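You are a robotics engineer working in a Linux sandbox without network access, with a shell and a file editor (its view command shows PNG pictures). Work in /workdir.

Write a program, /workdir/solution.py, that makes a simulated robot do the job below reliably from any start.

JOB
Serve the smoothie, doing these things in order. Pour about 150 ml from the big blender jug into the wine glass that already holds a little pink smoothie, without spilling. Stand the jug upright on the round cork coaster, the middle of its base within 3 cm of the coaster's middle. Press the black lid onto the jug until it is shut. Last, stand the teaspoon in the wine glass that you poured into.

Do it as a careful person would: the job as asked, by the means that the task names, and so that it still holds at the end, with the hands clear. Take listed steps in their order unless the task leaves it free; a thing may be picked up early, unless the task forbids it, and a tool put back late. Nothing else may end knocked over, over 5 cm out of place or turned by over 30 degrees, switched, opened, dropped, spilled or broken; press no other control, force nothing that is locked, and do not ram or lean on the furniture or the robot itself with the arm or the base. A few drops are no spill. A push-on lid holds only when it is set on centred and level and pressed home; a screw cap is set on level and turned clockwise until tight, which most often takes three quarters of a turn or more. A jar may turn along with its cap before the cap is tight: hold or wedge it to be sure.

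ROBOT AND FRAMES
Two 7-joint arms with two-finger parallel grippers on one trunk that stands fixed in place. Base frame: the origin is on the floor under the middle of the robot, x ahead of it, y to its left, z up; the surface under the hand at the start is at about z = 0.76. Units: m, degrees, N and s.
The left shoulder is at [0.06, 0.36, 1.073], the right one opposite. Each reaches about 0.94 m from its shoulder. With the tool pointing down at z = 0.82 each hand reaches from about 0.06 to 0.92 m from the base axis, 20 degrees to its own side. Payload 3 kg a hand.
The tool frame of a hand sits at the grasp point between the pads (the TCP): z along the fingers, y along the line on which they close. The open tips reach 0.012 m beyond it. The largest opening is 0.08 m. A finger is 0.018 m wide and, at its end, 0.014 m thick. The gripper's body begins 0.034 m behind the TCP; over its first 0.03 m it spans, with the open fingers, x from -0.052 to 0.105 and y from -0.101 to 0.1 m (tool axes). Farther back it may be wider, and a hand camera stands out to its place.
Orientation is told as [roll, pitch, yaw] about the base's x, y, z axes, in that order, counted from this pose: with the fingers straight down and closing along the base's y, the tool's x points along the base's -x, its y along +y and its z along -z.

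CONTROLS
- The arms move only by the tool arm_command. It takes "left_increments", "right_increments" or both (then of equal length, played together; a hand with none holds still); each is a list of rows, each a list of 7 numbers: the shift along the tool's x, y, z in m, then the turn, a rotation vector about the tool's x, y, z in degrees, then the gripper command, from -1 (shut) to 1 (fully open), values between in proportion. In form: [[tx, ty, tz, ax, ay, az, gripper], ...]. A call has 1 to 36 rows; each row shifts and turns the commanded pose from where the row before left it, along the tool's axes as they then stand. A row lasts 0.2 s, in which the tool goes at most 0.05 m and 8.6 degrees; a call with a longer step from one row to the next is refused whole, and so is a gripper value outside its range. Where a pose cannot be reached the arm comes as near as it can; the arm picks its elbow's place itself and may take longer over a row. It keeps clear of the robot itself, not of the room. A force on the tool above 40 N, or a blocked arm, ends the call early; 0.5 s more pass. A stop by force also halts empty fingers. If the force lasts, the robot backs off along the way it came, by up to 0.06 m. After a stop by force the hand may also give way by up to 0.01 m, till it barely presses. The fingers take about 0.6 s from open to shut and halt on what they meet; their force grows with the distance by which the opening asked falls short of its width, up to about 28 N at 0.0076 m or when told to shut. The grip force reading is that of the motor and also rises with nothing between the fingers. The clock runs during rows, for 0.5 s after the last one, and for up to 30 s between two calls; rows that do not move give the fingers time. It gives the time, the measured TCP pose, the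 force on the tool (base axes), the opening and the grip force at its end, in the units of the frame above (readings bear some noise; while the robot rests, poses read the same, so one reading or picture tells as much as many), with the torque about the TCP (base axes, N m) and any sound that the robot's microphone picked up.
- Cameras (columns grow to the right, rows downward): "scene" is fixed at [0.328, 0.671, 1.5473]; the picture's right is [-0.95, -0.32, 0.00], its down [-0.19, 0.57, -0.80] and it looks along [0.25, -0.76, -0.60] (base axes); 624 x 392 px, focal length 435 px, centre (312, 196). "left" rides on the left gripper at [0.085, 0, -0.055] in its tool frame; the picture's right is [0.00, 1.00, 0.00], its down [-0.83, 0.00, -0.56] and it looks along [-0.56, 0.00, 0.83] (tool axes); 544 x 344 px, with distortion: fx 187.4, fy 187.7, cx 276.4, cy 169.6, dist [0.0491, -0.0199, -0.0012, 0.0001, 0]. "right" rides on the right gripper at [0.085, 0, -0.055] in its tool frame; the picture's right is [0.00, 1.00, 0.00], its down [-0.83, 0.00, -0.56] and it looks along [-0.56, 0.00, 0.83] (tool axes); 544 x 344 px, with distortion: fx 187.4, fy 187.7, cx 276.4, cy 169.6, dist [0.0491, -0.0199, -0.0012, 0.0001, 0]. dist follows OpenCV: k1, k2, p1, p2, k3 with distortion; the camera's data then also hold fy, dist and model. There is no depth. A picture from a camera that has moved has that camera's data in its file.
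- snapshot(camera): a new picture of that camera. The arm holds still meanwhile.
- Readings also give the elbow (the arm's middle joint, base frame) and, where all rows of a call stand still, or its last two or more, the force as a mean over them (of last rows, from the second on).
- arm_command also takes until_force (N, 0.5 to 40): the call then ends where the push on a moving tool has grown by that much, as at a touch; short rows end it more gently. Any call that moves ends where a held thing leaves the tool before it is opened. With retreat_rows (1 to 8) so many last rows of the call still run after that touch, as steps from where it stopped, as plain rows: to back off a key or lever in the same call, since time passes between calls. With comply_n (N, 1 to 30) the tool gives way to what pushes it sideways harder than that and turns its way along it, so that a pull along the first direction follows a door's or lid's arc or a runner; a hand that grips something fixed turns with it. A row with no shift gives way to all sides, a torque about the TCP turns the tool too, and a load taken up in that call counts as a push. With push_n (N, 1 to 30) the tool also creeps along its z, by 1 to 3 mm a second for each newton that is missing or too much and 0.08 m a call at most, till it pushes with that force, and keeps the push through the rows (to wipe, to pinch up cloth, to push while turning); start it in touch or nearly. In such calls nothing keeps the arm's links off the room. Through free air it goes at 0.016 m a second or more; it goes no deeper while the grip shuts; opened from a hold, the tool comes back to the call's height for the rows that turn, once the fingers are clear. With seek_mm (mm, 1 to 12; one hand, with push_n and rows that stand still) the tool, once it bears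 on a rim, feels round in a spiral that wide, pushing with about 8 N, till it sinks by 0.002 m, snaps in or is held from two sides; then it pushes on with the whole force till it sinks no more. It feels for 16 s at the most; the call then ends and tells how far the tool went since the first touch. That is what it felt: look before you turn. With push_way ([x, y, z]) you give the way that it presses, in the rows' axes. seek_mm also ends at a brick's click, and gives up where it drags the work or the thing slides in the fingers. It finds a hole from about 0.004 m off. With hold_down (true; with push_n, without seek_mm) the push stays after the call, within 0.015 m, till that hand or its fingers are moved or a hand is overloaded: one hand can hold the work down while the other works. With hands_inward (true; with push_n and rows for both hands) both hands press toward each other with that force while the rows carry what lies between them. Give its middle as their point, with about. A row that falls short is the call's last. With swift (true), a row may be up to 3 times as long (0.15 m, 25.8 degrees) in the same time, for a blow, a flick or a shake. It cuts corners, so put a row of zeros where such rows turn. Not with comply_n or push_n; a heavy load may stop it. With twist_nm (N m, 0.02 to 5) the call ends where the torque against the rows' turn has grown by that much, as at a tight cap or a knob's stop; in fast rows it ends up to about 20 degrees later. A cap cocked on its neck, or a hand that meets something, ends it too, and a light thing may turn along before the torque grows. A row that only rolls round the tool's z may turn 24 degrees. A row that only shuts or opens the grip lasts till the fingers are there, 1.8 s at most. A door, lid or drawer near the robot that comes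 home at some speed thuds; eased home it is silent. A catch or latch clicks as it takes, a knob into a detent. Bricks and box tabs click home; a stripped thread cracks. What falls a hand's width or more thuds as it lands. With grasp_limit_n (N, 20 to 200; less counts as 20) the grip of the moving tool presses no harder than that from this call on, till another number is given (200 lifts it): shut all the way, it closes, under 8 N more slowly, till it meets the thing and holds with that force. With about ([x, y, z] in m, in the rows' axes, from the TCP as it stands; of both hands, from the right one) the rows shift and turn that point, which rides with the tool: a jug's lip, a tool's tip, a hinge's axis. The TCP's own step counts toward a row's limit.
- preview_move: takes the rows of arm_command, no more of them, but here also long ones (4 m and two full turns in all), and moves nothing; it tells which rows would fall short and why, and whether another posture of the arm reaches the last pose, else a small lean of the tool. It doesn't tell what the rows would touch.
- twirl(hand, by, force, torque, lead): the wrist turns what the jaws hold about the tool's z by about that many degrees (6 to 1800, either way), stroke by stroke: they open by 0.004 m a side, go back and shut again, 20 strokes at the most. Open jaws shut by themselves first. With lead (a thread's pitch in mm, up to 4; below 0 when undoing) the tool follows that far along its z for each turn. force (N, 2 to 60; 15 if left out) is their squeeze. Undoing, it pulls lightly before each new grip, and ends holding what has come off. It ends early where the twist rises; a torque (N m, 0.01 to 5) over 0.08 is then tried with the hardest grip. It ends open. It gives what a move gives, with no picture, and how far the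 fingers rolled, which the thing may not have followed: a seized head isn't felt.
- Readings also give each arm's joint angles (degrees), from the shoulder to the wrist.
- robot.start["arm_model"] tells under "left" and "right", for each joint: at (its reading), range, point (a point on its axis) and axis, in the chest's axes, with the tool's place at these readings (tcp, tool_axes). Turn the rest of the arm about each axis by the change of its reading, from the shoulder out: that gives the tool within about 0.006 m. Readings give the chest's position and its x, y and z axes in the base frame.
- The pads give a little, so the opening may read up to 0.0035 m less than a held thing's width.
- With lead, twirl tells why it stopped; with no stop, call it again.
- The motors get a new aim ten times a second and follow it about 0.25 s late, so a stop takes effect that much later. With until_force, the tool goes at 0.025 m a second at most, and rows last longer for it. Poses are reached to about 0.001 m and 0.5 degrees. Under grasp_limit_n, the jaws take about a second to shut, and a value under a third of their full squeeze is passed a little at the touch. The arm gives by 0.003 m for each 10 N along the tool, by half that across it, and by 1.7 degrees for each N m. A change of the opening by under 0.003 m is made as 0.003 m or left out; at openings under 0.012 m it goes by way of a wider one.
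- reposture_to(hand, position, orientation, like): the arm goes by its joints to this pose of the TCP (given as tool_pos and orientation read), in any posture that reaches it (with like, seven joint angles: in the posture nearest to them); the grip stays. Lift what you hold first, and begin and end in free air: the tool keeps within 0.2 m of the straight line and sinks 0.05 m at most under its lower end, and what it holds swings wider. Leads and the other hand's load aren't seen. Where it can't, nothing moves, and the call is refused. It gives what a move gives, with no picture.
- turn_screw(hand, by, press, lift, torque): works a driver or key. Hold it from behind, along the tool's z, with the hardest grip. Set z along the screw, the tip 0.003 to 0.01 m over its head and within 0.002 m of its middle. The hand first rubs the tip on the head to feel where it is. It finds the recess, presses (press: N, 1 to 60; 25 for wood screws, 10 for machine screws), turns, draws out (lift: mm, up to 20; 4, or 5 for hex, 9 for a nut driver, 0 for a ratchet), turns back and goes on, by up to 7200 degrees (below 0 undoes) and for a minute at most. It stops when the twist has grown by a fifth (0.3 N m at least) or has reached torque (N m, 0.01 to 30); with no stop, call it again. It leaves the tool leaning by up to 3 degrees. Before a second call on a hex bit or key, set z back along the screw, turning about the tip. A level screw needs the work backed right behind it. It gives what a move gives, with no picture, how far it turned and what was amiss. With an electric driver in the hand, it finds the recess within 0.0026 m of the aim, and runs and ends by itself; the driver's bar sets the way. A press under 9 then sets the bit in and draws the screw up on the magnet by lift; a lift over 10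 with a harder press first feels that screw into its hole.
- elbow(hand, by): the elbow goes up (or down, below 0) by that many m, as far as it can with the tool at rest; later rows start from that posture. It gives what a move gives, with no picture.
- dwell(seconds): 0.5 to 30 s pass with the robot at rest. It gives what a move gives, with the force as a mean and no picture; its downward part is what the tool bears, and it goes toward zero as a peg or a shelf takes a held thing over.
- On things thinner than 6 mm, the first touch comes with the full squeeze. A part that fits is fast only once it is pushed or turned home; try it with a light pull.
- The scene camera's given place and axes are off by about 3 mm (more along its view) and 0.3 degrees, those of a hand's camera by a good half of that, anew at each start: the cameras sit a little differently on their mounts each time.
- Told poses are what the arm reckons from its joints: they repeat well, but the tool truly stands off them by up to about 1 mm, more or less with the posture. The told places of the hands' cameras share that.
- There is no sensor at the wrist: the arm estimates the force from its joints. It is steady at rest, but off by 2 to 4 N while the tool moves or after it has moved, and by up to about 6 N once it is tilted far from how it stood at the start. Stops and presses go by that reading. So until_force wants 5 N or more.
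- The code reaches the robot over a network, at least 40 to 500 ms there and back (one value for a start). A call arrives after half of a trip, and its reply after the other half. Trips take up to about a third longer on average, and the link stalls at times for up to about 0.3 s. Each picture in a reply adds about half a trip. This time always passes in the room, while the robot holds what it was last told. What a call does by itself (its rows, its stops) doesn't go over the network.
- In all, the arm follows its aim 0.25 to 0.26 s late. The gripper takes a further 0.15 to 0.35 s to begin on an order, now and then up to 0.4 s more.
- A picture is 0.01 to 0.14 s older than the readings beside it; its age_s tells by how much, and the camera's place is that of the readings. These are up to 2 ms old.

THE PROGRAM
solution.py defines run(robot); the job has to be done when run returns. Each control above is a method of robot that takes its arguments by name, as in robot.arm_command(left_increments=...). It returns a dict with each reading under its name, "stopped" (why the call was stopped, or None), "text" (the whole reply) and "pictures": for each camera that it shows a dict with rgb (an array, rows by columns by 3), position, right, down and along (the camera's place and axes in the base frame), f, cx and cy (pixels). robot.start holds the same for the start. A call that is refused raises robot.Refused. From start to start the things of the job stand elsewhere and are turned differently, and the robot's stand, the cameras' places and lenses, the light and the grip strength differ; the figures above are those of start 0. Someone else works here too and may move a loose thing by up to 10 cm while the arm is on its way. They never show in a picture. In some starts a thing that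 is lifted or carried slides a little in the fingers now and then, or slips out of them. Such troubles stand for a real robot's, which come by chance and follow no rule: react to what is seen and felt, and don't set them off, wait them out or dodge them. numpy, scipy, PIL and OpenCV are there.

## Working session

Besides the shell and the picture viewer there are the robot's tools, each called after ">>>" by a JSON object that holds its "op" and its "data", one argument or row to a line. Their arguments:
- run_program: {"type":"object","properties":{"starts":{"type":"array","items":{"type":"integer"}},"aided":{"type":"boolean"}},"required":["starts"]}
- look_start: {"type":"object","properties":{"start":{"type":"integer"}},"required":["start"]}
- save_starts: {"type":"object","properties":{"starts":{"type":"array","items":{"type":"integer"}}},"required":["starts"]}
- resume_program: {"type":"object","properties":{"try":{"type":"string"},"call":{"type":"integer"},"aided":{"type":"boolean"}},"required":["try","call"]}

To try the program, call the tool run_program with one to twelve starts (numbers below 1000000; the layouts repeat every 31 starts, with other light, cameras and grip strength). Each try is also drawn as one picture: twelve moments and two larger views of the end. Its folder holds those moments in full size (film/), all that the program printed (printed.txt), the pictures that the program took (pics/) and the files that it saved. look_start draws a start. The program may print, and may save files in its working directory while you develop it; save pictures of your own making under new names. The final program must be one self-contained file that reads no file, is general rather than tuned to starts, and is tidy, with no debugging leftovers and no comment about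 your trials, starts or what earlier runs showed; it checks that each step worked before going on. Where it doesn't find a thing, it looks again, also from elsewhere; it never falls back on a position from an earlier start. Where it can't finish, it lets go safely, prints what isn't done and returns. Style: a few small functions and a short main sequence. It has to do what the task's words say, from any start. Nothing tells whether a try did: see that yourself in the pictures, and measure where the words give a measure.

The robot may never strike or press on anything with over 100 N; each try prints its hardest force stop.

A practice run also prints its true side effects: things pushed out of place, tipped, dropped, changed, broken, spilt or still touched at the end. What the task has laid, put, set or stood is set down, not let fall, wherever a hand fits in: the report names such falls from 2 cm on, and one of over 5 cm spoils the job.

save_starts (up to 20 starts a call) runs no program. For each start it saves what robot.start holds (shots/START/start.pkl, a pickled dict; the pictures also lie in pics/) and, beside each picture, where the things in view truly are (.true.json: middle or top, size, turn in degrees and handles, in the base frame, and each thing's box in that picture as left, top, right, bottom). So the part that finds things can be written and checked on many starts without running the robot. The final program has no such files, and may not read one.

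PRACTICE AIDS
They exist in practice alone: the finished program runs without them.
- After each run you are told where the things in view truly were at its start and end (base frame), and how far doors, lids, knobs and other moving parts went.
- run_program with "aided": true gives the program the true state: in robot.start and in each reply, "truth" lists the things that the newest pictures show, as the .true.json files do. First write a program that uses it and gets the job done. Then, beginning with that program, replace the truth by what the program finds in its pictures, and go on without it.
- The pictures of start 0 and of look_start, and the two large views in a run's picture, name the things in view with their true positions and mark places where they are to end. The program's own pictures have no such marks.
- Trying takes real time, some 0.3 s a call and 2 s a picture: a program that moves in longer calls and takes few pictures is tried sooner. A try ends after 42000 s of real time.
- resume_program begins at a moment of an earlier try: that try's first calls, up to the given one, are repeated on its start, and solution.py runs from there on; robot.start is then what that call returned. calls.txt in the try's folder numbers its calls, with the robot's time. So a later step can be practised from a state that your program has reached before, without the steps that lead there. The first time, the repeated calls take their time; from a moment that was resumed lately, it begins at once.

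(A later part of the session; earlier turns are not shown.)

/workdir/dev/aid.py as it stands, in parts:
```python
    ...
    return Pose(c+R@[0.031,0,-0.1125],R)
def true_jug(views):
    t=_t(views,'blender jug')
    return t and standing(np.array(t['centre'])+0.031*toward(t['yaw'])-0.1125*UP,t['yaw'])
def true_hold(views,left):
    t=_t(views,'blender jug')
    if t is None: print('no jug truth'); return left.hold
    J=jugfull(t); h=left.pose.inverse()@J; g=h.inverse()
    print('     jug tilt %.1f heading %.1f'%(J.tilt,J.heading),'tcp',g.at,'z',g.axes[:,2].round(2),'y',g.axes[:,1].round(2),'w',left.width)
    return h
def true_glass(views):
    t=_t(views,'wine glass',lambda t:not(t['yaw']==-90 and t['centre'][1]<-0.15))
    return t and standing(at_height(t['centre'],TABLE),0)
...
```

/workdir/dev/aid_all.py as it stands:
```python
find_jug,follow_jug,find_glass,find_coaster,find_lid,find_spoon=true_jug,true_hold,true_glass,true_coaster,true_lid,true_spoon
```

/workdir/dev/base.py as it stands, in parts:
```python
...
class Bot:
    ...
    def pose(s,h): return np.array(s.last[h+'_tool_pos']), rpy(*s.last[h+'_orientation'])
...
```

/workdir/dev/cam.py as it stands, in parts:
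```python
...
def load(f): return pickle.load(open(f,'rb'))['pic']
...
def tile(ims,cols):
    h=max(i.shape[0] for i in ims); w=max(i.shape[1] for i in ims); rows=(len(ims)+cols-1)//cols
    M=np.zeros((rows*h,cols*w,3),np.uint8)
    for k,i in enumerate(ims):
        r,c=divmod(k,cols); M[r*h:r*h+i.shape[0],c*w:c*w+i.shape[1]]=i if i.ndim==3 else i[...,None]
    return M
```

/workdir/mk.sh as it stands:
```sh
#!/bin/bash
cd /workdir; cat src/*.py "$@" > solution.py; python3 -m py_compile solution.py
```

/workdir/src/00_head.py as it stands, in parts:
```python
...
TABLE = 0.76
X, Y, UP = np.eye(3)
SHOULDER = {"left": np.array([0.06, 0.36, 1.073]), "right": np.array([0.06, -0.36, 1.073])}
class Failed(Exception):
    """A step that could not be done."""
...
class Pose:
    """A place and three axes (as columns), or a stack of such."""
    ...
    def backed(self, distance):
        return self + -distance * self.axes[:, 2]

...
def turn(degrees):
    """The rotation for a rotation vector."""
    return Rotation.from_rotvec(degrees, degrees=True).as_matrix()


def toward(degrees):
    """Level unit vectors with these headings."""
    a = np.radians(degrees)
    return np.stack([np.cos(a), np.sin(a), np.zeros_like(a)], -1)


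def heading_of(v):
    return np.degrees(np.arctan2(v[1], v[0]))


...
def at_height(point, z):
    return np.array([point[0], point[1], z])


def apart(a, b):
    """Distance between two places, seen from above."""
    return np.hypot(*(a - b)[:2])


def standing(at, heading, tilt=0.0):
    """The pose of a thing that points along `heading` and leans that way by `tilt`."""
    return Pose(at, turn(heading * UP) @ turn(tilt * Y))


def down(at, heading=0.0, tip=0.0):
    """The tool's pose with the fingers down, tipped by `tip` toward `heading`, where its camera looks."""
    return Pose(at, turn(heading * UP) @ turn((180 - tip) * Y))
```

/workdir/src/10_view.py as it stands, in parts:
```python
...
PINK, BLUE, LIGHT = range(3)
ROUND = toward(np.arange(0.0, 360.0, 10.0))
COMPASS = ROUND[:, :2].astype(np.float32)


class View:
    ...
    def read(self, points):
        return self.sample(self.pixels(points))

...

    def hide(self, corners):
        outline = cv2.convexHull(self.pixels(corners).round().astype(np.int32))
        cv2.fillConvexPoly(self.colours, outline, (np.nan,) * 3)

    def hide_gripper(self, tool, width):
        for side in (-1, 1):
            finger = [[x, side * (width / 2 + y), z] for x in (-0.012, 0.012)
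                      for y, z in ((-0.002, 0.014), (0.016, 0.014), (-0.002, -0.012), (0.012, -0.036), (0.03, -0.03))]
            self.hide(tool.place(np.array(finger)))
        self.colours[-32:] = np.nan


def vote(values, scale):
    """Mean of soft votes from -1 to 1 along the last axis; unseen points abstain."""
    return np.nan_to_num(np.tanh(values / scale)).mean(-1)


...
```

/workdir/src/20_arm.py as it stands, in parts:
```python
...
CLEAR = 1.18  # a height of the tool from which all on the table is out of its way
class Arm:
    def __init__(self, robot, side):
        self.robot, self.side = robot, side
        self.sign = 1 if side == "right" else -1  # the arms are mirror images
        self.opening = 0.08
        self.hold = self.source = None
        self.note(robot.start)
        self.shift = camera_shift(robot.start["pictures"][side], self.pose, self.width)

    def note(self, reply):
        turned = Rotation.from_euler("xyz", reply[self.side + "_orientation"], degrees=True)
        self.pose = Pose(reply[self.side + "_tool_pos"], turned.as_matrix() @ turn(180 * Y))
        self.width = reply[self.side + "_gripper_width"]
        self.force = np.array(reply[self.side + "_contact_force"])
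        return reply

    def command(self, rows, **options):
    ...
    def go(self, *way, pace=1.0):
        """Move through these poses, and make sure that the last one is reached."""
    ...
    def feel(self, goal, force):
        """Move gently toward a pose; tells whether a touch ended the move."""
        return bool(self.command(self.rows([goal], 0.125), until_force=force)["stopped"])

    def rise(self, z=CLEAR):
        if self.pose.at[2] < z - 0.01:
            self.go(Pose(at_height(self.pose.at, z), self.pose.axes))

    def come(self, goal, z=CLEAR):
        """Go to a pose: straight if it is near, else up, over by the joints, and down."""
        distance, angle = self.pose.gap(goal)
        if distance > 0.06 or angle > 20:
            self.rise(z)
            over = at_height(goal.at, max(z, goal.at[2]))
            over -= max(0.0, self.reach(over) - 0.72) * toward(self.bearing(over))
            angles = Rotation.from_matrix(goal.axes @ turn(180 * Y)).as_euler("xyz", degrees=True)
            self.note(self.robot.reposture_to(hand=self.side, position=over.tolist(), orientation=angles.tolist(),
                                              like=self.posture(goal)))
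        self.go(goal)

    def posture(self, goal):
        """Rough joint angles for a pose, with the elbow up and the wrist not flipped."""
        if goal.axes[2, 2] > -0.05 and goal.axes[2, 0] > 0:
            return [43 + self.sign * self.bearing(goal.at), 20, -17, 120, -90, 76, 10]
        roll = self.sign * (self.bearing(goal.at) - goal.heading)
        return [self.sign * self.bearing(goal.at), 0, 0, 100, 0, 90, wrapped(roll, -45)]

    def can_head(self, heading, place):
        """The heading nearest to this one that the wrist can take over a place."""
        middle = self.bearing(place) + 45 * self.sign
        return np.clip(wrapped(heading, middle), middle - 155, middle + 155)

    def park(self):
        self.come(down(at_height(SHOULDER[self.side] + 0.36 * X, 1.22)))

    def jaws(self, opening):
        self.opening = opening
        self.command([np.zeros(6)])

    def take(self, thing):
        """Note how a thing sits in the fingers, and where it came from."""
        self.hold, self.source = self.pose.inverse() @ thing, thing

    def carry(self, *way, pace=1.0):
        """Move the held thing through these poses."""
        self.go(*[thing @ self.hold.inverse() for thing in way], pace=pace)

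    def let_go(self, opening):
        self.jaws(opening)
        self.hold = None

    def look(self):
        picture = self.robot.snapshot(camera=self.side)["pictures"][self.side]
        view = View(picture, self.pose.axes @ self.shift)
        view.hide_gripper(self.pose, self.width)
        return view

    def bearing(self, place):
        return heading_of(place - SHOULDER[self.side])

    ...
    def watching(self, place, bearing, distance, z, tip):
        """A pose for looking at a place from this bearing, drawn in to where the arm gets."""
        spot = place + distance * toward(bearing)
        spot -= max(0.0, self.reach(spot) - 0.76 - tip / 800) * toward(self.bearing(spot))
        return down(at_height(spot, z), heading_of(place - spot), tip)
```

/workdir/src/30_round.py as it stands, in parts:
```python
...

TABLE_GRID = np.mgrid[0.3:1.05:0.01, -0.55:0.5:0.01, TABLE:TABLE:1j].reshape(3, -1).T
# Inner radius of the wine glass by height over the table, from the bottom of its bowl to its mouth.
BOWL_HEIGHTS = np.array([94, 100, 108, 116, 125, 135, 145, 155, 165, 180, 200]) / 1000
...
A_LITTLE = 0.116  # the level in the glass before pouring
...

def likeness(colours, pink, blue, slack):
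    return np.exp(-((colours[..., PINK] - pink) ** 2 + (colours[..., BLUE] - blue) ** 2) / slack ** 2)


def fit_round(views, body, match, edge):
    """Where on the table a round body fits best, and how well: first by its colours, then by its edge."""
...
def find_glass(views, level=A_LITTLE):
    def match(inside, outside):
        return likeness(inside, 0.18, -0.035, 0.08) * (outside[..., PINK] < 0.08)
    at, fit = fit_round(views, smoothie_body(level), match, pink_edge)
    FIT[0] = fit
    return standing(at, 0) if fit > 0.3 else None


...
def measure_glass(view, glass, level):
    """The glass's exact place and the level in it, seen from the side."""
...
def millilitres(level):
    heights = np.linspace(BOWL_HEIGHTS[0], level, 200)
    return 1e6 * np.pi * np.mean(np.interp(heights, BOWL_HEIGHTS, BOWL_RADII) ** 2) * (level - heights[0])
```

```bash
cd /workdir && python3 - <<'EOF'
import pickle
L=pickle.load(open('runs/025_start8/log.pkl','rb')); print(L[1]['r']['taken'], L[1]['r']['time'], {k:v for k,v in L[1]['pic'].items() if k!='truth'})
EOF
python3 - <<'EOF'
import re
p='/workdir/src/10_view.py'; s=open(p).read()
s=s.replace('''    def hide(self, corners):''','''    def room(self, points):
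        """How far around each point there is nothing between the camera and bare wood."""
        table = self.read(TABLE_GRID[None])[0]
        wood = np.median(table[table[:, BLUE] <= np.nanpercentile(table[:, BLUE], 25)], 0)
        bare = (likeness(self.colours, wood[PINK], wood[BLUE], 0.05) > 0.37).astype(np.uint8)
        bare = cv2.morphologyEx(bare, cv2.MORPH_CLOSE, np.ones((3, 3), np.uint8))
        pixels = cv2.remap(cv2.distanceTransform(bare, cv2.DIST_L2, 3), self.pixels(points), None, cv2.INTER_LINEAR)
        return pixels * ((points - self.eye) @ self.axes[:, 2]) / self.picture["f"]

    def hide(self, corners):''')
s=s.replace('''COMPASS = ROUND[:, :2].astype(np.float32)
''','''COMPASS = ROUND[:, :2].astype(np.float32)
TABLE_GRID = np.mgrid[0.3:1.05:0.01, -0.55:0.5:0.01, TABLE:TABLE:1j].reshape(3, -1).T
''')
s=s.replace('''def vote(values, scale):''','''def likeness(colours, pink, blue, slack):
    return np.exp(-((colours[..., PINK] - pink) ** 2 + (colours[..., BLUE] - blue) ** 2) / slack ** 2)


def vote(values, scale):''')
open(p,'w').write(s)
p='/workdir/src/30_round.py'; s=open(p).read()
s=s.replace('''TABLE_GRID = np.mgrid[0.3:1.05:0.01, -0.55:0.5:0.01, TABLE:TABLE:1j].reshape(3, -1).T
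''','')
s=s.replace('''def likeness(colours, pink, blue, slack):
    return np.exp(-((colours[..., PINK] - pink) ** 2 + (colours[..., BLUE] - blue) ** 2) / slack ** 2)


''','')
open(p,'w').write(s)
p='/workdir/src/00_head.py'; s=open(p).read()
s=s.replace("return np.degrees(np.arctan2(v[1], v[0]))","return np.degrees(np.arctan2(v[..., 1], v[..., 0]))")
s=s.replace("return np.hypot(*(a - b)[:2])","return np.linalg.norm((a - b)[..., :2], axis=-1)")
open(p,'w').write(s)
p='/workdir/src/20_arm.py'; s=open(p).read()
s=s.replace('''        self.hold = self.source = None
''','''        self.hold = self.source = None
        self.overviews = []
''')
s=s.replace("if distance > 0.06 or angle > 20:","if distance > 0.11 or angle > 45:")
s=s.replace('''    def park(self):
        self.come(down(at_height(SHOULDER[self.side] + 0.36 * X, 1.22)))
''','''    def park(self, watch=None):
        """Get out of the other arm's way, with the camera turned to a place if one is given."""
        spot = np.array([0.4, -0.48 * self.sign, 1.22])
        self.come(down(spot, 20 * self.sign) if watch is None else down(spot, heading_of(watch - spot), 12))
''')
s=s.replace('''        view.hide_gripper(self.pose, self.width)
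''','''        view.hide_gripper(self.pose, self.width)
        if self.pose.at[2] > CLEAR and self.hold is None:
            self.overviews.append(view)
''')
open(p,'w').write(s)
EOF
cat > src/40_steps.py <<'EOF'


# ---------------------------------------------------------------- looking around

# x, y, z and heading for the left hand, and mirrored for the right: all out of the other arm's way
LOOKOUTS = [(0.34, 0.38, 1.32, -10), (0.62, 0.42, 1.25, -70), (0.3, 0.5, 1.2, -40), (0.5, 0.55, 1.3, -50)]


def locate(arm, finder, name):
    """Find a thing with this hand's camera: from where it is, else from other places."""
    thing = finder([arm.look()])
    for x, y, z, heading in LOOKOUTS:
        if thing is None:
            arm.come(down([x, -arm.sign * y, z], -arm.sign * heading))
            thing = finder([arm.look()])
    if thing is None:
        raise Failed(f"the {name} was not found")
    return thing


def close_in(arm, finder, name, approach, thing=None):
    """Approach a thing and look again, till it is still where it was last seen."""
    thing = thing or locate(arm, finder, name)
    for _ in range(5):
        approach(thing)
        there, before, thing = arm.pose, thing, locate(arm, finder, name)
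        if apart(before.at, thing.at) < 0.015 and apart(there.at, arm.pose.at) < 0.01:
            return thing
    raise Failed(f"the {name} was never seen twice in one place")


def survey(left, right):
    """Look down on the middle of the table, to learn where there is room."""
    right.look()
    right.park()
    for spot in ([0.48, 0.14, 1.3], [0.72, 0.08, 1.25]):
        left.come(down(spot, -10))
        left.look()


# ---------------------------------------------------------------- handling the jug

def side_grip(roll, skew):
    return Pose([-0.119, 0.003, 0.145], turn(-skew * UP) @ turn(-roll * Y) @ np.c_[UP, X, Y])


# Grips on the handle, in the jug's frame. The jug is too heavy to stay upright in a plain PINCH, which
# holds it only when tipped, near its balance; rolled fingers JAM the handle and carry it upright.
TOP_GRIP, PINCH, JAM = down([-0.1, 0, 0.2]), side_grip(5, 19), side_grip(40, 16)
LIP, TOE = np.array([0.069, 0, 0.225]), np.array([0.047, 0, 0])
BALANCE = 55  # the tilt at which the pinched jug leaves the table
CARRY = 0.995  # height of the jug's foot on its way
# Points that the jug needs free to stand and to tip over its toe.
SWEEP = np.r_[0.035 * ROUND[::6], [[x, y, z] for x in np.linspace(0.12, 0.24, 5)
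                                   for y in np.linspace(-0.06, 0.06, 5) for z in (0.55 * x + 0.01, 0.18)]]


def handy(left, place, share=0.0):
    """A heading for the spout that suits the left arm at this place; shares of -1 and 1 are its limits."""
    reach = left.reach(place)
    middle = left.bearing(place) + np.interp(reach, [0.4, 0.6, 0.8], [25, -8, -35])
    return middle + share * np.interp(reach, [0.63, 0.8], [25, 8])


def leaning(stand, tilt):
    """The jug's pose when it is tipped over its toe from a standing pose."""
    axes = stand.axes @ turn(tilt * Y)
    return Pose(stand.at + (stand.axes - axes) @ TOE, axes)


def tipping_place(left, right, known, glass):
    """Where the jug has room to tip: if it may be, at the first of the places known to be free."""
    places = np.r_[known, np.mgrid[0.42:0.68:0.02, -0.16:0.2:0.02, TABLE:TABLE:1j].reshape(3, -1).T]
    places, shares = np.repeat(places, 9, 0), np.tile(np.linspace(-1, 1, 9), len(places))
    stands = Pose(places, turn(handy(left, places, shares)[:, None] * UP))
    points = stands.place(SWEEP)
    room = np.max([view.room(points) for view in left.overviews + right.overviews], 0)
    room[apart(points, known[0]) < 0.045] = 1
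    room = np.min([room, apart(points, glass.at) - 0.05, points[..., 1] + 0.26], (0, 2))
    away = apart(places, known[0])
    best = np.argmax(np.minimum(room, 0.025) - 0.003 * shares ** 2 - 0.007 * (away > 0) - 0.005 * away)
    print("PLACE", places[best], shares[best], room[best], room[:9].max())
    return Pose(stands.at[best], stands.axes[best])


def over_handle(right, jug):
    grip = jug @ TOP_GRIP
    return down(grip.at + 0.1 * UP, right.can_head(jug.heading, grip.at))


def inspect_jug(left, right, floor, jug=None):
    """The standing jug's pose, seen from close above."""
    left.park()
    return close_in(right, lambda views: find_jug(views, floor), "jug",
                    lambda jug: right.come(over_handle(right, jug)), jug)


def turn_jug(left, right, jug):
    """Turn the jug where it stands, by the top of its handle, till the left hand can take it."""
    for _ in range(4):
        wanted = handy(left, jug.at)
        if handy(left, jug.at, -1.2) < jug.heading < handy(left, jug.at, 1.2):
            return jug
        hover = over_handle(right, jug)
        wanted = right.can_head(wanted, (standing(jug.at, wanted) @ TOP_GRIP).at)
        right.jaws(0.066)
        right.go(hover, hover + -0.06 * UP)
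        if not right.feel(hover + -0.1 * UP, 8):
            right.jaws(0)
            if right.width > 0.012:
                headings = np.linspace(right.can_head(jug.heading, hover.at), wanted, 36)
                right.go(*[standing(jug.at, heading) @ TOP_GRIP for heading in headings])
                jug = standing(jug.at, wanted)
        right.jaws(0.066)
        right.go(right.pose + 0.1 * UP)
        jug = inspect_jug(left, right, jug.at[2], jug)
    raise Failed("the jug could not be turned")


def let_go_of_jug(left):
    left.let_go(0.06)
    left.go(left.pose.backed(0.07), pace=0.5)


def grasp_jug(left, right, jug, grip):
    """Shut the left hand on the handle of the standing jug."""
    for _ in range(4):
        jug = turn_jug(left, right, jug)
        right.park(jug.at)
        left.jaws(0.06)
        left.come((jug @ grip).backed(0.07))
        seen = find_jug([left.look(), right.look()], jug.at[2], jug)
        if seen is not None and apart(seen.at, jug.at) < 0.02:
            left.go((seen @ grip).backed(0.05))
            if not left.feel(seen @ grip, 10):
                left.jaws(0)
                if left.width > 0.015:
                    return left.take(seen)
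            let_go_of_jug(left)
        jug = inspect_jug(left, right, jug.at[2])
    raise Failed("the jug's handle could not be grasped")


def see_held_jug(left, right):
    """Measure how the jug now hangs in the left hand."""
    left.hold = follow_jug([left.look(), right.look()], left)
    return left.pose @ left.hold


def carry_over(left, stand, tilt):
    """Raise the jug, and take it to high above a standing pose."""
    held = left.pose @ left.hold
    above = leaning(Pose(at_height(stand.at, CARRY), stand.axes), tilt)
    left.carry(Pose(at_height(held.at, max(held.at[2], above.at[2])), held.axes), above, pace=0.6)


def set_down(left, right, stand, tilt):
    """Lower the jug till its toe touches, right it, and let go."""
    right.park(stand.at)
    for height in (0.08, 0.015):
        see_held_jug(left, right)
        left.carry(leaning(stand + height * UP, tilt), pace=0.5)
    if not left.feel(left.pose + -0.04 * UP, 7):
        raise Failed("the jug did not touch down")
    if tilt:
        gap = (left.pose @ left.hold).place(TOE[None])[0, 2] - stand.at[2]
        left.carry(*[leaning(stand + s * gap * UP, s * tilt) for s in np.linspace(1, 0, 13)[1:]], pace=0.5)
    let_go_of_jug(left)


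def pick_up_upright(left, right, jug):
    grasp_jug(left, right, jug, JAM)
    left.go(left.pose + 0.03 * UP, pace=0.15)
    see_held_jug(left, right)
    left.carry(Pose(at_height(left.source.at, CARRY), left.source.axes), pace=0.5)
    see_held_jug(left, right)


def pick_up_tipped(left, right):
    """Move the jug to where it has room, tip it over its toe till it hangs in balance, and lift it."""
    jug = inspect_jug(left, right, TABLE)
    for _ in range(3):
        pick_up_upright(left, right, jug)
        stand = tipping_place(left, right, [left.source.at], locate(right, find_glass, "glass"))
        carry_over(left, stand, 0)
        set_down(left, right, stand, 0)
        grasp_jug(left, right, stand, PINCH)
        jug = left.source
        if apart(jug.at, stand.at) < 0.02:
            left.carry(*[leaning(jug, tilt) for tilt in np.linspace(0, BALANCE, 13)[1:]], pace=0.5)
            return carry_over(left, jug, BALANCE)
        let_go_of_jug(left)
    raise Failed("the jug did not stay where it was put")


def stand_jug(left, right, level):
    """Land the jug on the coaster, or else where it has room, and carry it there upright."""
    right.park(left.source.at)
    carry_over(left, left.source, BALANCE)
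    glass = locate(right, lambda views: find_glass(views, level), "glass")
    for tilt in (BALANCE, 0, 0, 0):
        def place(coaster):
            if tilt:
                return tipping_place(left, right, [coaster.at, left.source.at], glass)
            return standing(coaster.at, handy(left, coaster.at))

        coaster = close_in(right, find_coaster, "coaster", lambda coaster: carry_over(left, place(coaster), tilt))
        stand = place(coaster)
        carry_over(left, stand, tilt)
        set_down(left, right, stand, tilt)
        jug = inspect_jug(left, right, stand.at[2], stand)
        print("JUG OFF COASTER", jug.at - coaster.at)
        if apart(jug.at, coaster.at) < 0.018:
            return jug
        pick_up_upright(left, right, jug)
    raise Failed("the jug would not stand on the coaster")


# ---------------------------------------------------------------- pouring

SERVING = 150  # ml


def spouting(glass, heading, tilt):
    """The jug's pose with its lip just over the glass."""
    axes = standing(glass.at, heading, tilt).axes
    lip = glass.at - 0.012 * toward(heading) + (0.222 + 0.001 * max(0.0, 70 - tilt)) * UP
    return Pose(lip - axes @ LIP, axes)


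def pouring_heading(left, glass):
    return left.bearing(glass.at) + np.interp(left.reach(glass.at), [0.87, 0.96], [-14, -28])


def tip_on(left, glass, heading, by):
    """Tip the jug about its lip, and draw the lip toward its place over the glass."""
    held = left.pose @ left.hold
    miss = (spouting(glass, heading, held.tilt).place(LIP[None]) - held.place(LIP[None]))[0]
    row = [*np.clip(0.6 * miss, -0.01, 0.01) @ left.pose.axes, *by * left.hold.axes[:, 1]]
    if stopped := left.command([row], about=left.hold.place(LIP[None])[0].tolist())["stopped"]:
        raise Failed(f"the pouring hand was {stopped}")


def pour_up_to(left, right, glass, heading, level, wanted):
    """Tip by small steps while little flows, till the glass will hold the wanted millilitres."""
    first, flow = millilitres(level), 0.0
    for _ in range(60):
        held = left.pose @ left.hold
        if millilitres(level) + 0.7 * flow > wanted - 4 or held.tilt > 95:
            break
        tip_on(left, glass, heading, 0.0 if flow > 11 else 0.8 if millilitres(level) > first + 8 else 1.2)
        views = [left.look(), right.look()]
        before, (glass, level, fit) = level, measure_glass(views[1], glass, level)
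        if fit < 0.15:
            level = before
            break
        flow = millilitres(level) - millilitres(before)
        print("POUR tilt %.1f got %.0f flow %.0f fit %.2f" % (held.tilt, millilitres(level) - first, flow, fit),
              held.place(LIP[None])[0] - glass.at, left.robot.last["time"], left.robot.last["left_moment"])
        if millilitres(level) < wanted - 35:
            left.hold = follow_jug(views, left)
    held = left.pose @ left.hold
    left.carry(*[spouting(glass, heading, t) for t in (held.tilt - 8, 60)], pace=0.7)
    left.carry(spouting(glass, heading, 60) + 0.01 * UP)
    return measure_glass(right.look(), glass, level)[1]


def pour(left, right):
    """Pour the serving; tells the new level in the glass."""
    def approach(glass):
        heading = pouring_heading(left, glass)
        right.park(glass.at)
        left.carry(spouting(glass, heading, 58) + 0.11 * UP, pace=0.6)
        right.come(right.watching(glass.at, heading - 62, 0.21, 1.09, 50))

    level, wanted = A_LITTLE, None
    for _ in range(3):
        glass = close_in(right, lambda views: find_glass(views, level), "glass", approach)
        heading = pouring_heading(left, glass)
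        for height in (0.04, 0.0):
            see_held_jug(left, right)
            left.carry(spouting(glass, heading, 60) + height * UP, pace=0.5)
        glass, level, _ = measure_glass(right.look(), glass, level)
        wanted = wanted or millilitres(level) + SERVING
        level = pour_up_to(left, right, glass, heading, level, wanted)
        print("POURED", millilitres(level) - wanted + SERVING)
        if millilitres(level) > wanted - 22:
            return level
    raise Failed("too little came out of the jug")


# ---------------------------------------------------------------- the lid

KNOB = 0.035  # height of the grip on the knob over the lid's foot
SEAT = 0.254  # height of that grip over the jug's foot when the lid rests on the rim


def take_lid(left):
    left.jaws(0.08)
    lid = close_in(left, find_lid, "lid", lambda lid: left.come(down(lid.at + 0.13 * UP)))
    left.go(down(lid.at + 0.13 * UP), down(lid.at + 0.07 * UP))
    if not left.feel(down(lid.at + KNOB * UP), 8):
        left.jaws(0)
    left.take(lid)
    left.rise(1.1)


def shut_jug(left, right, jug):
    right.come(right.watching(jug.at, -100, 0.24, 1.1, 35))
    take_lid(left)
    left.look()
    left.go(down(at_height(jug.at, 1.1)), down(jug.at + (SEAT + 0.04) * UP))
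    jug = find_jug([right.look(), left.look()], jug.at[2], jug)
    left.go(down(jug.at + (SEAT + 0.015) * UP))
    right.look()
    left.feel(down(jug.at + (SEAT - 0.02) * UP), 6)
    print("touch", left.pose.at - jug.at)
    for _ in range(3):
        reply = left.command([np.zeros(6)] * 10, push_n=30)
        print("pressed", left.pose.at - jug.at, left.force, reply.get("heard"))
        if reply.get("heard"):
            break
    left.let_go(0.08)
    left.rise(1.1)
    left.look(), right.look()
    left.park()


# ---------------------------------------------------------------- the spoon

HANDOVER = down([0.52, 0, 1.15], 80, 50)
SPOON_END = np.array([-0.063, 0, 0.011])  # where the left hand takes over, in the right hand's frame
SPOON_REACH = 0.128  # from there to the tip of the bowl


def stand_spoon(left, right, level):
    def hover(spoon):
        return down(spoon.at + 0.1 * UP, right.can_head(spoon.heading, spoon.at))

    glass = locate(left, lambda views: find_glass(views, level), "glass")
    right.park()
    spoon = close_in(right, find_spoon, "spoon", lambda spoon: right.come(hover(spoon)))
    right.jaws(0.036)
    grip = Pose(spoon.at - 0.005 * spoon.axes[:, 0] + 0.0135 * UP, hover(spoon).axes)
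    right.go(grip + 0.03 * UP, grip, pace=0.4)
    right.jaws(0)
    right.come(HANDOVER)
    right.look()
    lean = 10
    tip = np.interp(left.reach(glass.at), [0.8, 0.96], [10, 55])
    end = down(HANDOVER.place(SPOON_END[None])[0], 80, 50 - 90 - tip + lean)
    left.jaws(0.04)
    left.come(end.backed(0.06))
    left.look()
    left.go(end, pace=0.4)
    left.jaws(0)
    right.jaws(0.048)
    right.go(right.pose.backed(0.08))
    right.jaws(0.08)
    left.look(), right.look()
    heading = left.bearing(glass.at)
    left.go(left.pose + [0, 0.15, 0.06])
    right.come(right.watching(glass.at, -95, 0.21, 1.09, 45))
    right.look()
    along = down(glass.at, heading, lean).axes[:, 2]

    def dipped(height):
        return down(glass.at + height * UP - SPOON_REACH * along, heading + 180, -tip)
    left.come(dipped(0.3) + -0.03 * toward(heading), 1.25)
    left.go(dipped(0.22), pace=0.5)
    left.look(), right.look()
    left.go(dipped(0.12), pace=0.3)
    left.feel(dipped(0.085), 5)
    print("spoon tip height", (left.pose.at + SPOON_REACH * along - glass.at))
    left.let_go(0.048)
    left.go(left.pose.backed(0.08), pace=0.5)
    left.look(), right.look()
    left.park()
    right.park()


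def run(robot):
    left, right = Arm(robot, "left"), Arm(robot, "right")
    survey(left, right)
    pick_up_tipped(left, right)
    level = pour(left, right)
    jug = stand_jug(left, right, level)
    shut_jug(left, right, jug)
    stand_spoon(left, right, level)
EOF
python3 - <<'EOF'
p='/workdir/dev/aid.py'; s=open(p).read()
s=s.replace("def true_jug(views):","def true_jug(views,*a):").replace("def true_glass(views):","def true_glass(views,*a):")
s=s.replace("print('     jug tilt","print('        jug tilt")
open(p,'w').write(s)
EOF
./mk.sh dev/log.py dev/aid.py dev/aid_all.py
```

```text
 48.5 {'position': array([0.4642, 0.058 , 1.0019]), 'right': array([ 0.1963, -0.7394,  0.644 ]), 'down': array([-0.4019, -0.6598, -0.635 ]), 'along': array([ 0.8943, -0.1342, -0.4267]), 'f': 187.4, 'cx': 276.4, 'cy': 169.6, 'fy': 187.7, 'dist': array([ 0.0491, -0.0199, -0.0012,  0.0001,  0.    ]), 'model': 'radial', 'age_s': 0.04, 'n': 2}
```

>>> {"op": "run_program", "data": {
  "starts": [8,21],
  "aided": true
}}

```text
start 8: the program ran to its end; ended at 4 s after 5 calls; force stops 0; side effects: none; picture: runs/026_start8/film.png
truly, at the start (base frame, m): blender jug middle [0.591, -0.114, 0.873], turned 90.0 degrees; wine glass middle [0.681, 0.086, 0.86], turned 106.0 degrees; coaster middle [0.476, 0.061, 0.763], turned 4.0 degrees; teaspoon middle [0.44, -0.14, 0.767], turned 54.0 degrees; wine glass middle [0.725, -0.295, 0.86], turned -90.0 degrees
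truly, at the end (base frame, m): blender jug middle [0.591, -0.114, 0.873], turned 90.0 degrees; wine glass middle [0.681, 0.086, 0.86], turned 106.0 degrees; coaster middle [0.476, 0.061, 0.763], turned 4.0 degrees; teaspoon middle [0.44, -0.14, 0.767], turned 54.0 degrees
shift left [ 0.0011 -0.0035  0.0002]
shift right [ 0.0016  0.0004 -0.0019]
    2   2.5 survey>park>come r 0 p [0.3997, -0.4801, 1.2202] q [-18, -36, -1, 131, 0, 85, -39] F [0.5, 1.2, 2.2] w 0.08 0.1  
    3   3.8 survey>come>go>command l 3 p [0.4792, 0.1397, 1.2996] q [11, -14, 14, 100, 3, 94, 15] F [1.7, -0.7, -0.1] w 0.08 0.0  
5 REFUSED reposture_to it found no way there; nothing moved {'hand': 'left', 'position': [0.72, 0.08, 1.25], 'orientation': [-7.951386703658792e-16, -1.2722218725854067e-14, -9.999999999999998], 'like': [np.float64(22.98871680208064), 0, 0, 100, 0, 90, np.float64(12.98871680208066)]}
FAILED Refused('it found no way there; nothing moved')
Traceback (most recent call last):
  File "solution.py", line 823, in run
    try: _run(Spy(robot))
         ~~~~^^^^^^^^^^^^
  File "solution.py", line 790, in run
    survey(left, right)
    ~~~~~~^^^^^^^^^^^^^
  File "solution.py", line 443, in survey
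    left.come(down(spot, -10))
    ~~~~~~~~~^^^^^^^^^^^^^^^^^
  File "solution.py", line 271, in come
    self.note(self.robot.reposture_to(hand=self.side, position=over.tolist(), orientation=angles.tolist(),
              ~~~~~~~~~~~~~~~~~~~~~~~^^^^^^^^^^^^^^^^^^^^^^^^^^^^^^^^^^^^^^^^^^^^^^^^^^^^^^^^^^^^^^^^^^^^^
  File "solution.py", line 807, in call
    try: r=getattr(s.r,n)(**kw)
           ~~~~~~~~~~~~~~^^^^^^
Refused: it found no way there; nothing moved

start 21: the program ran to its end; ended at 5 s after 5 calls; force stops 0; side effects: none; picture: runs/026_start21/film.png
truly, at the start (base frame, m): blender jug middle [0.62, -0.081, 0.873], turned 90.0 degrees; wine glass middle [0.919, 0.254, 0.86], turned 26.0 degrees; coaster middle [0.646, 0.132, 0.763], turned 166.0 degrees; teaspoon middle [0.559, -0.289, 0.767], turned 69.0 degrees; wine glass middle [0.725, -0.245, 0.86], turned -90.0 degrees; tall glass middle [0.72, -0.345, 0.835], turned -90.0 degrees
truly, at the end (base frame, m): blender jug middle [0.62, -0.081, 0.873], turned 90.0 degrees; wine glass middle [0.919, 0.254, 0.86], turned 26.0 degrees; coaster middle [0.646, 0.132, 0.763], turned 166.0 degrees; teaspoon middle [0.559, -0.289, 0.767], turned 69.0 degrees
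shift left [-0.0002  0.0009 -0.0013]
shift right [-0.0038 -0.0011  0.0026]
    2   2.5 survey>park>come r 0 p [0.3994, -0.4802, 1.22] q [-18, -36, -1, 131, 0, 85, -39] F [0.0, 0.3, -0.7] w 0.08 0.1  
    3   4.8 survey>come l 0 p [0.48, 0.14, 1.2998] q [26, -13, 2, 99, 0, 94, 18] F [0.0, 0.0, -1.6] w 0.08 0.1  
5 REFUSED reposture_to it found no way there; nothing moved {'hand': 'left', 'position': [0.72, 0.08, 1.25], 'orientation': [-7.951386703658792e-16, -1.2722218725854067e-14, -9.999999999999998], 'like': [np.float64(22.98871680208064), 0, 0, 100, 0, 90, np.float64(12.98871680208066)]}
FAILED Refused('it found no way there; nothing moved')
Traceback (most recent call last):
  File "solution.py", line 823, in run
    try: _run(Spy(robot))
         ~~~~^^^^^^^^^^^^
  File "solution.py", line 790, in run
    survey(left, right)
    ~~~~~~^^^^^^^^^^^^^
  File "solution.py", line 443, in survey
    left.come(down(spot, -10))
    ~~~~~~~~~^^^^^^^^^^^^^^^^^
  File "solution.py", line 271, in come
    self.note(self.robot.reposture_to(hand=self.side, position=over.tolist(), orientation=angles.tolist(),
              ~~~~~~~~~~~~~~~~~~~~~~~^^^^^^^^^^^^^^^^^^^^^^^^^^^^^^^^^^^^^^^^^^^^^^^^^^^^^^^^^^^^^^^^^^^^^
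  File "solution.py", line 807, in call
    try: r=getattr(s.r,n)(**kw)
           ~~~~~~~~~~~~~~^^^^^^
Refused: it found no way there; nothing moved
```

```bash
cd /workdir && python3 - <<'EOF'
p='/workdir/src/20_arm.py'; s=open(p).read()
old=s[s.index("            over = at_height(goal.at, max(z, goal.at[2]))"):s.index("        self.go(goal)\n")]
new='''            over = at_height(goal.at, max(z, goal.at[2]))
            if goal.at[2] < z:
                over -= max(0.0, self.reach(over) - 0.7 + 0.55 * (z - CLEAR)) * toward(self.bearing(over))
            angles = Rotation.from_matrix(goal.axes @ turn(180 * Y)).as_euler("xyz", degrees=True)
            try:
                self.note(self.robot.reposture_to(hand=self.side, position=over.tolist(),
                                                  orientation=angles.tolist(), like=self.posture(goal)))
            except self.robot.Refused:
                self.go(Pose(over, goal.axes))
'''
s=s.replace(old,new); open(p,'w').write(s)
p='/workdir/src/40_steps.py'; s=open(p).read()
s=s.replace("[0.72, 0.08, 1.25]","[0.67, 0.1, 1.21]"); open(p,'w').write(s)
EOF
./mk.sh dev/log.py dev/aid.py dev/aid_all.py
```

```text
(no output)
```

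>>> {"op": "run_program", "data": {
  "starts": [8,21],
  "aided": true
}}

```text
start 8: the program ran to its end; ended at 271 s after 234 calls; force stops 0; side effects: none; picture: runs/027_start8/film.png
truly, at the start (base frame, m): blender jug middle [0.591, -0.114, 0.873], turned 90.0 degrees; wine glass middle [0.681, 0.086, 0.86], turned 106.0 degrees; coaster middle [0.476, 0.061, 0.763], turned 4.0 degrees; teaspoon middle [0.44, -0.14, 0.767], turned 54.0 degrees; wine glass middle [0.725, -0.295, 0.86], turned -90.0 degrees
truly, at the end (base frame, m): blender jug middle [0.446, 0.074, 0.879], turned -28.0 degrees; wine glass middle [0.681, 0.086, 0.86], turned 106.0 degrees; coaster middle [0.473, 0.063, 0.763], turned 3.0 degrees; teaspoon middle [0.44, -0.14, 0.767], turned 54.0 degrees; wine glass middle [0.725, -0.295, 0.86], turned -90.0 degrees
tand_jug>inspect_jug>park>come>rise>go>command l 7 p [0.3302, 0.0639, 1.179] q [86, 0, -9, 127, -65, 125, -1] F [1.0, -2.7, -2.4] w 0.0599 0.1  
  218 245.1 stand_jug>inspect_jug>park>come l 0 p [0.4, 0.4797, 1.2197] q [-18, -36, -1, 131, 0, 85, -39] F [1.6, 0.5, -1.8] w 0.0599 0.1  
  219 250.5 stand_jug>inspect_jug>close_in>come r 0 p [0.3856, 0.111, 1.1796] q [48, 2, 8, 100, 0, 78, 84] F [0.1, 0.1, 2.0] w 0.0657 0.1  
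  220 251.8 stand_jug>inspect_jug>close_in>come>go>command r 3 p [0.3845, 0.1113, 1.0665] q [47, 4, 8, 114, -1, 62, 84] F [0.9, -0.5, 2.8] w 0.0657 0.0  
JUG OFF COASTER [ 0.0004 -0.0036  0.0005]
  222 253.3 shut_jug>come>rise>go>command r 3 p [0.3844, 0.1111, 1.1795] q [47, 2, 9, 101, 0, 78, 85] F [1.1, 1.4, 1.1] w 0.0657 0.0  
  223 258.1 shut_jug>come r 0 p [0.4317, -0.1767, 1.1797] q [3, -36, 9, 143, 42, 66, -84] F [-1.2, 2.7, 3.1] w 0.0657 0.0  
  224 259.2 shut_jug>come>go>command r 2 p [0.4312, -0.1765, 1.1003] q [6, -33, 10, 151, 47, 55, -91] F [-1.2, 2.6, 2.2] w 0.0657 0.0  
  225 260.6 shut_jug>take_lid>jaws>command l 1 p [0.4001, 0.4796, 1.2196] q [-18, -36, -1, 131, 0, 85, -39] F [2.0, 0.0, -0.6] w 0.0798 0.1  
  227 262.3 shut_jug>take_lid>close_in>locate>come l 0 p [0.3399, 0.3795, 1.3194] q [-4, -44, 0, 121, 0, 103, -14] F [1.4, -0.4, -0.4] w 0.0798 0.0  
  229 264.9 shut_jug>take_lid>close_in>locate>come l 0 p [0.6204, 0.4197, 1.2495] q [-4, 1, -2, 91, 0, 88, -76] F [0.2, -0.1, -1.3] w 0.0798 0.0  
  231 267.5 shut_jug>take_lid>close_in>locate>come l 0 p [0.3, 0.4996, 1.1996] q [-30, -52, 0, 143, 0, 88, -70] F [1.9, 0.2, -0.3] w 0.0798 0.0  
  233 270.6 shut_jug>take_lid>close_in>locate>come l 0 p [0.4994, 0.5497, 1.3004] q [-25, -12, 1, 99, 0, 94, -73] F [1.8, -0.7, -1.4] w 0.0798 0.2  
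FAILED Failed('the lid was not found')
Traceback (most recent call last):
  File "solution.py", line 827, in run
    try: _run(Spy(robot))
         ~~~~^^^^^^^^^^^^
  File "solution.py", line 798, in run
    shut_jug(left, right, jug)
    ~~~~~~~~^^^^^^^^^^^^^^^^^^
  File "solution.py", line 720, in shut_jug
    take_lid(left)
    ~~~~~~~~^^^^^^
  File "solution.py", line 710, in take_lid
    lid = close_in(left, find_lid, "lid", lambda lid: left.come(down(lid.at + 0.13 * UP)))
  File "solution.py", line 433, in close_in
    thing = thing or locate(arm, finder, name)
                     ~~~~~~^^^^^^^^^^^^^^^^^^^
  File "solution.py", line 427, in locate
    raise Failed(f"the {name} was not found")
<run_path>.Failed: the lid was not found

start 21: the program ran to its end; ended at 266 s after 225 calls; force stops 0; side effects: none; picture: runs/027_start21/film.png
truly, at the start (base frame, m): blender jug middle [0.62, -0.081, 0.873], turned 90.0 degrees; wine glass middle [0.919, 0.254, 0.86], turned 26.0 degrees; coaster middle [0.646, 0.132, 0.763], turned 166.0 degrees; teaspoon middle [0.559, -0.289, 0.767], turned 69.0 degrees; wine glass middle [0.725, -0.245, 0.86], turned -90.0 degrees; tall glass middle [0.72, -0.345, 0.835], turned -90.0 degrees
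truly, at the end (base frame, m): blender jug middle [0.622, 0.146, 0.879], turned -34.0 degrees; wine glass middle [0.919, 0.254, 0.86], turned 26.0 degrees; coaster middle [0.647, 0.131, 0.763], turned 167.0 degrees; teaspoon middle [0.559, -0.289, 0.767], turned 69.0 degrees; wine glass middle [0.725, -0.245, 0.86], turned -90.0 degrees; shot glass of chia seeds middle [0.778, -0.108, 0.798], turned -90.0 degrees; tall glass middle [0.72, -0.345, 0.835], turned -90.0 degrees; shot glass of sesame seeds middle [0.841, -0.063, 0.798], turned -90.0 degrees; shot glass of hemp seeds middle [0.878, -0.116, 0.798], turned -90.0 degrees; dish of goji berries middle [0.915, -0.17, 0.797], turned -90.0 degrees
1, -1.2] w 0.06 0.0  
  208 244.5 stand_jug>inspect_jug>close_in>come r 0 p [0.5342, 0.1543, 1.1802] q [50, 29, -4, 61, 2, 89, 80] F [0.7, 0.6, 0.6] w 0.066 0.0  
  209 246.1 stand_jug>inspect_jug>close_in>come>go>command r 4 p [0.5632, 0.1866, 1.0651] q [51, 39, -6, 62, 4, 79, 79] F [1.4, 1.2, 0.1] w 0.066 0.1  
JUG OFF COASTER [ 0.0007 -0.0023  0.0005]
  211 247.8 shut_jug>come>rise>go>command r 3 p [0.563, 0.1855, 1.1659] q [48, 51, -4, 27, 3, 102, 80] F [-0.3, 0.8, -0.1] w 0.066 0.1  
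  212 248.6 shut_jug>come>rise>go>command r 1 p [0.562, 0.1846, 1.1671] q [48, 52, -3, 25, 3, 104, 80] F [0.9, 0.4, -0.7] w 0.066 0.0  
  213 249.5 shut_jug>come>rise>go>command r 1 p [0.5612, 0.184, 1.1691] q [48, 51, -3, 25, 3, 104, 80] F [1.5, 2.5, -0.5] w 0.066 0.1  
  214 254.1 shut_jug>come r 0 p [0.6058, -0.1081, 1.1802] q [46, -3, -28, 112, 35, 58, -78] F [0.4, 0.0, 0.6] w 0.066 0.0  
  215 255.4 shut_jug>come>go>command r 3 p [0.606, -0.1072, 1.1002] q [46, 1, -28, 119, 42, 50, -87] F [0.5, 0.7, 1.8] w 0.066 0.1  
  216 256.7 shut_jug>take_lid>jaws>command l 1 p [0.3996, 0.48, 1.2199] q [-18, -36, -1, 131, 0, 85, -39] F [-0.9, -0.9, -1.5] w 0.08 0.0  
  218 258.4 shut_jug>take_lid>close_in>locate>come l 0 p [0.3395, 0.3793, 1.3201] q [-4, -44, 0, 121, 0, 103, -14] F [0.9, -1.4, -0.8] w 0.08 0.0  
  220 261.1 shut_jug>take_lid>close_in>locate>come l 0 p [0.6203, 0.4202, 1.25] q [-6, 1, -1, 91, 0, 88, -76] F [-0.4, 0.3, -1.5] w 0.08 0.0  
  222 263.7 shut_jug>take_lid>close_in>locate>come l 0 p [0.2999, 0.4999, 1.1995] q [-30, -52, 0, 143, 0, 88, -70] F [1.2, -2.0, -1.0] w 0.08 0.0  
  224 266.1 shut_jug>take_lid>close_in>locate>come l 0 p [0.5003, 0.5494, 1.2996] q [-25, -12, 1, 98, 0, 94, -74] F [-1.0, -0.9, -0.9] w 0.08 0.0  
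FAILED Failed('the lid was not found')
Traceback (most recent call last):
  File "solution.py", line 827, in run
    try: _run(Spy(robot))
         ~~~~^^^^^^^^^^^^
  File "solution.py", line 798, in run
    shut_jug(left, right, jug)
    ~~~~~~~~^^^^^^^^^^^^^^^^^^
  File "solution.py", line 720, in shut_jug
    take_lid(left)
    ~~~~~~~~^^^^^^
  File "solution.py", line 710, in take_lid
    lid = close_in(left, find_lid, "lid", lambda lid: left.come(down(lid.at + 0.13 * UP)))
  File "solution.py", line 433, in close_in
    thing = thing or locate(arm, finder, name)
                     ~~~~~~^^^^^^^^^^^^^^^^^^^
  File "solution.py", line 427, in locate
    raise Failed(f"the {name} was not found")
<run_path>.Failed: the lid was not found
```

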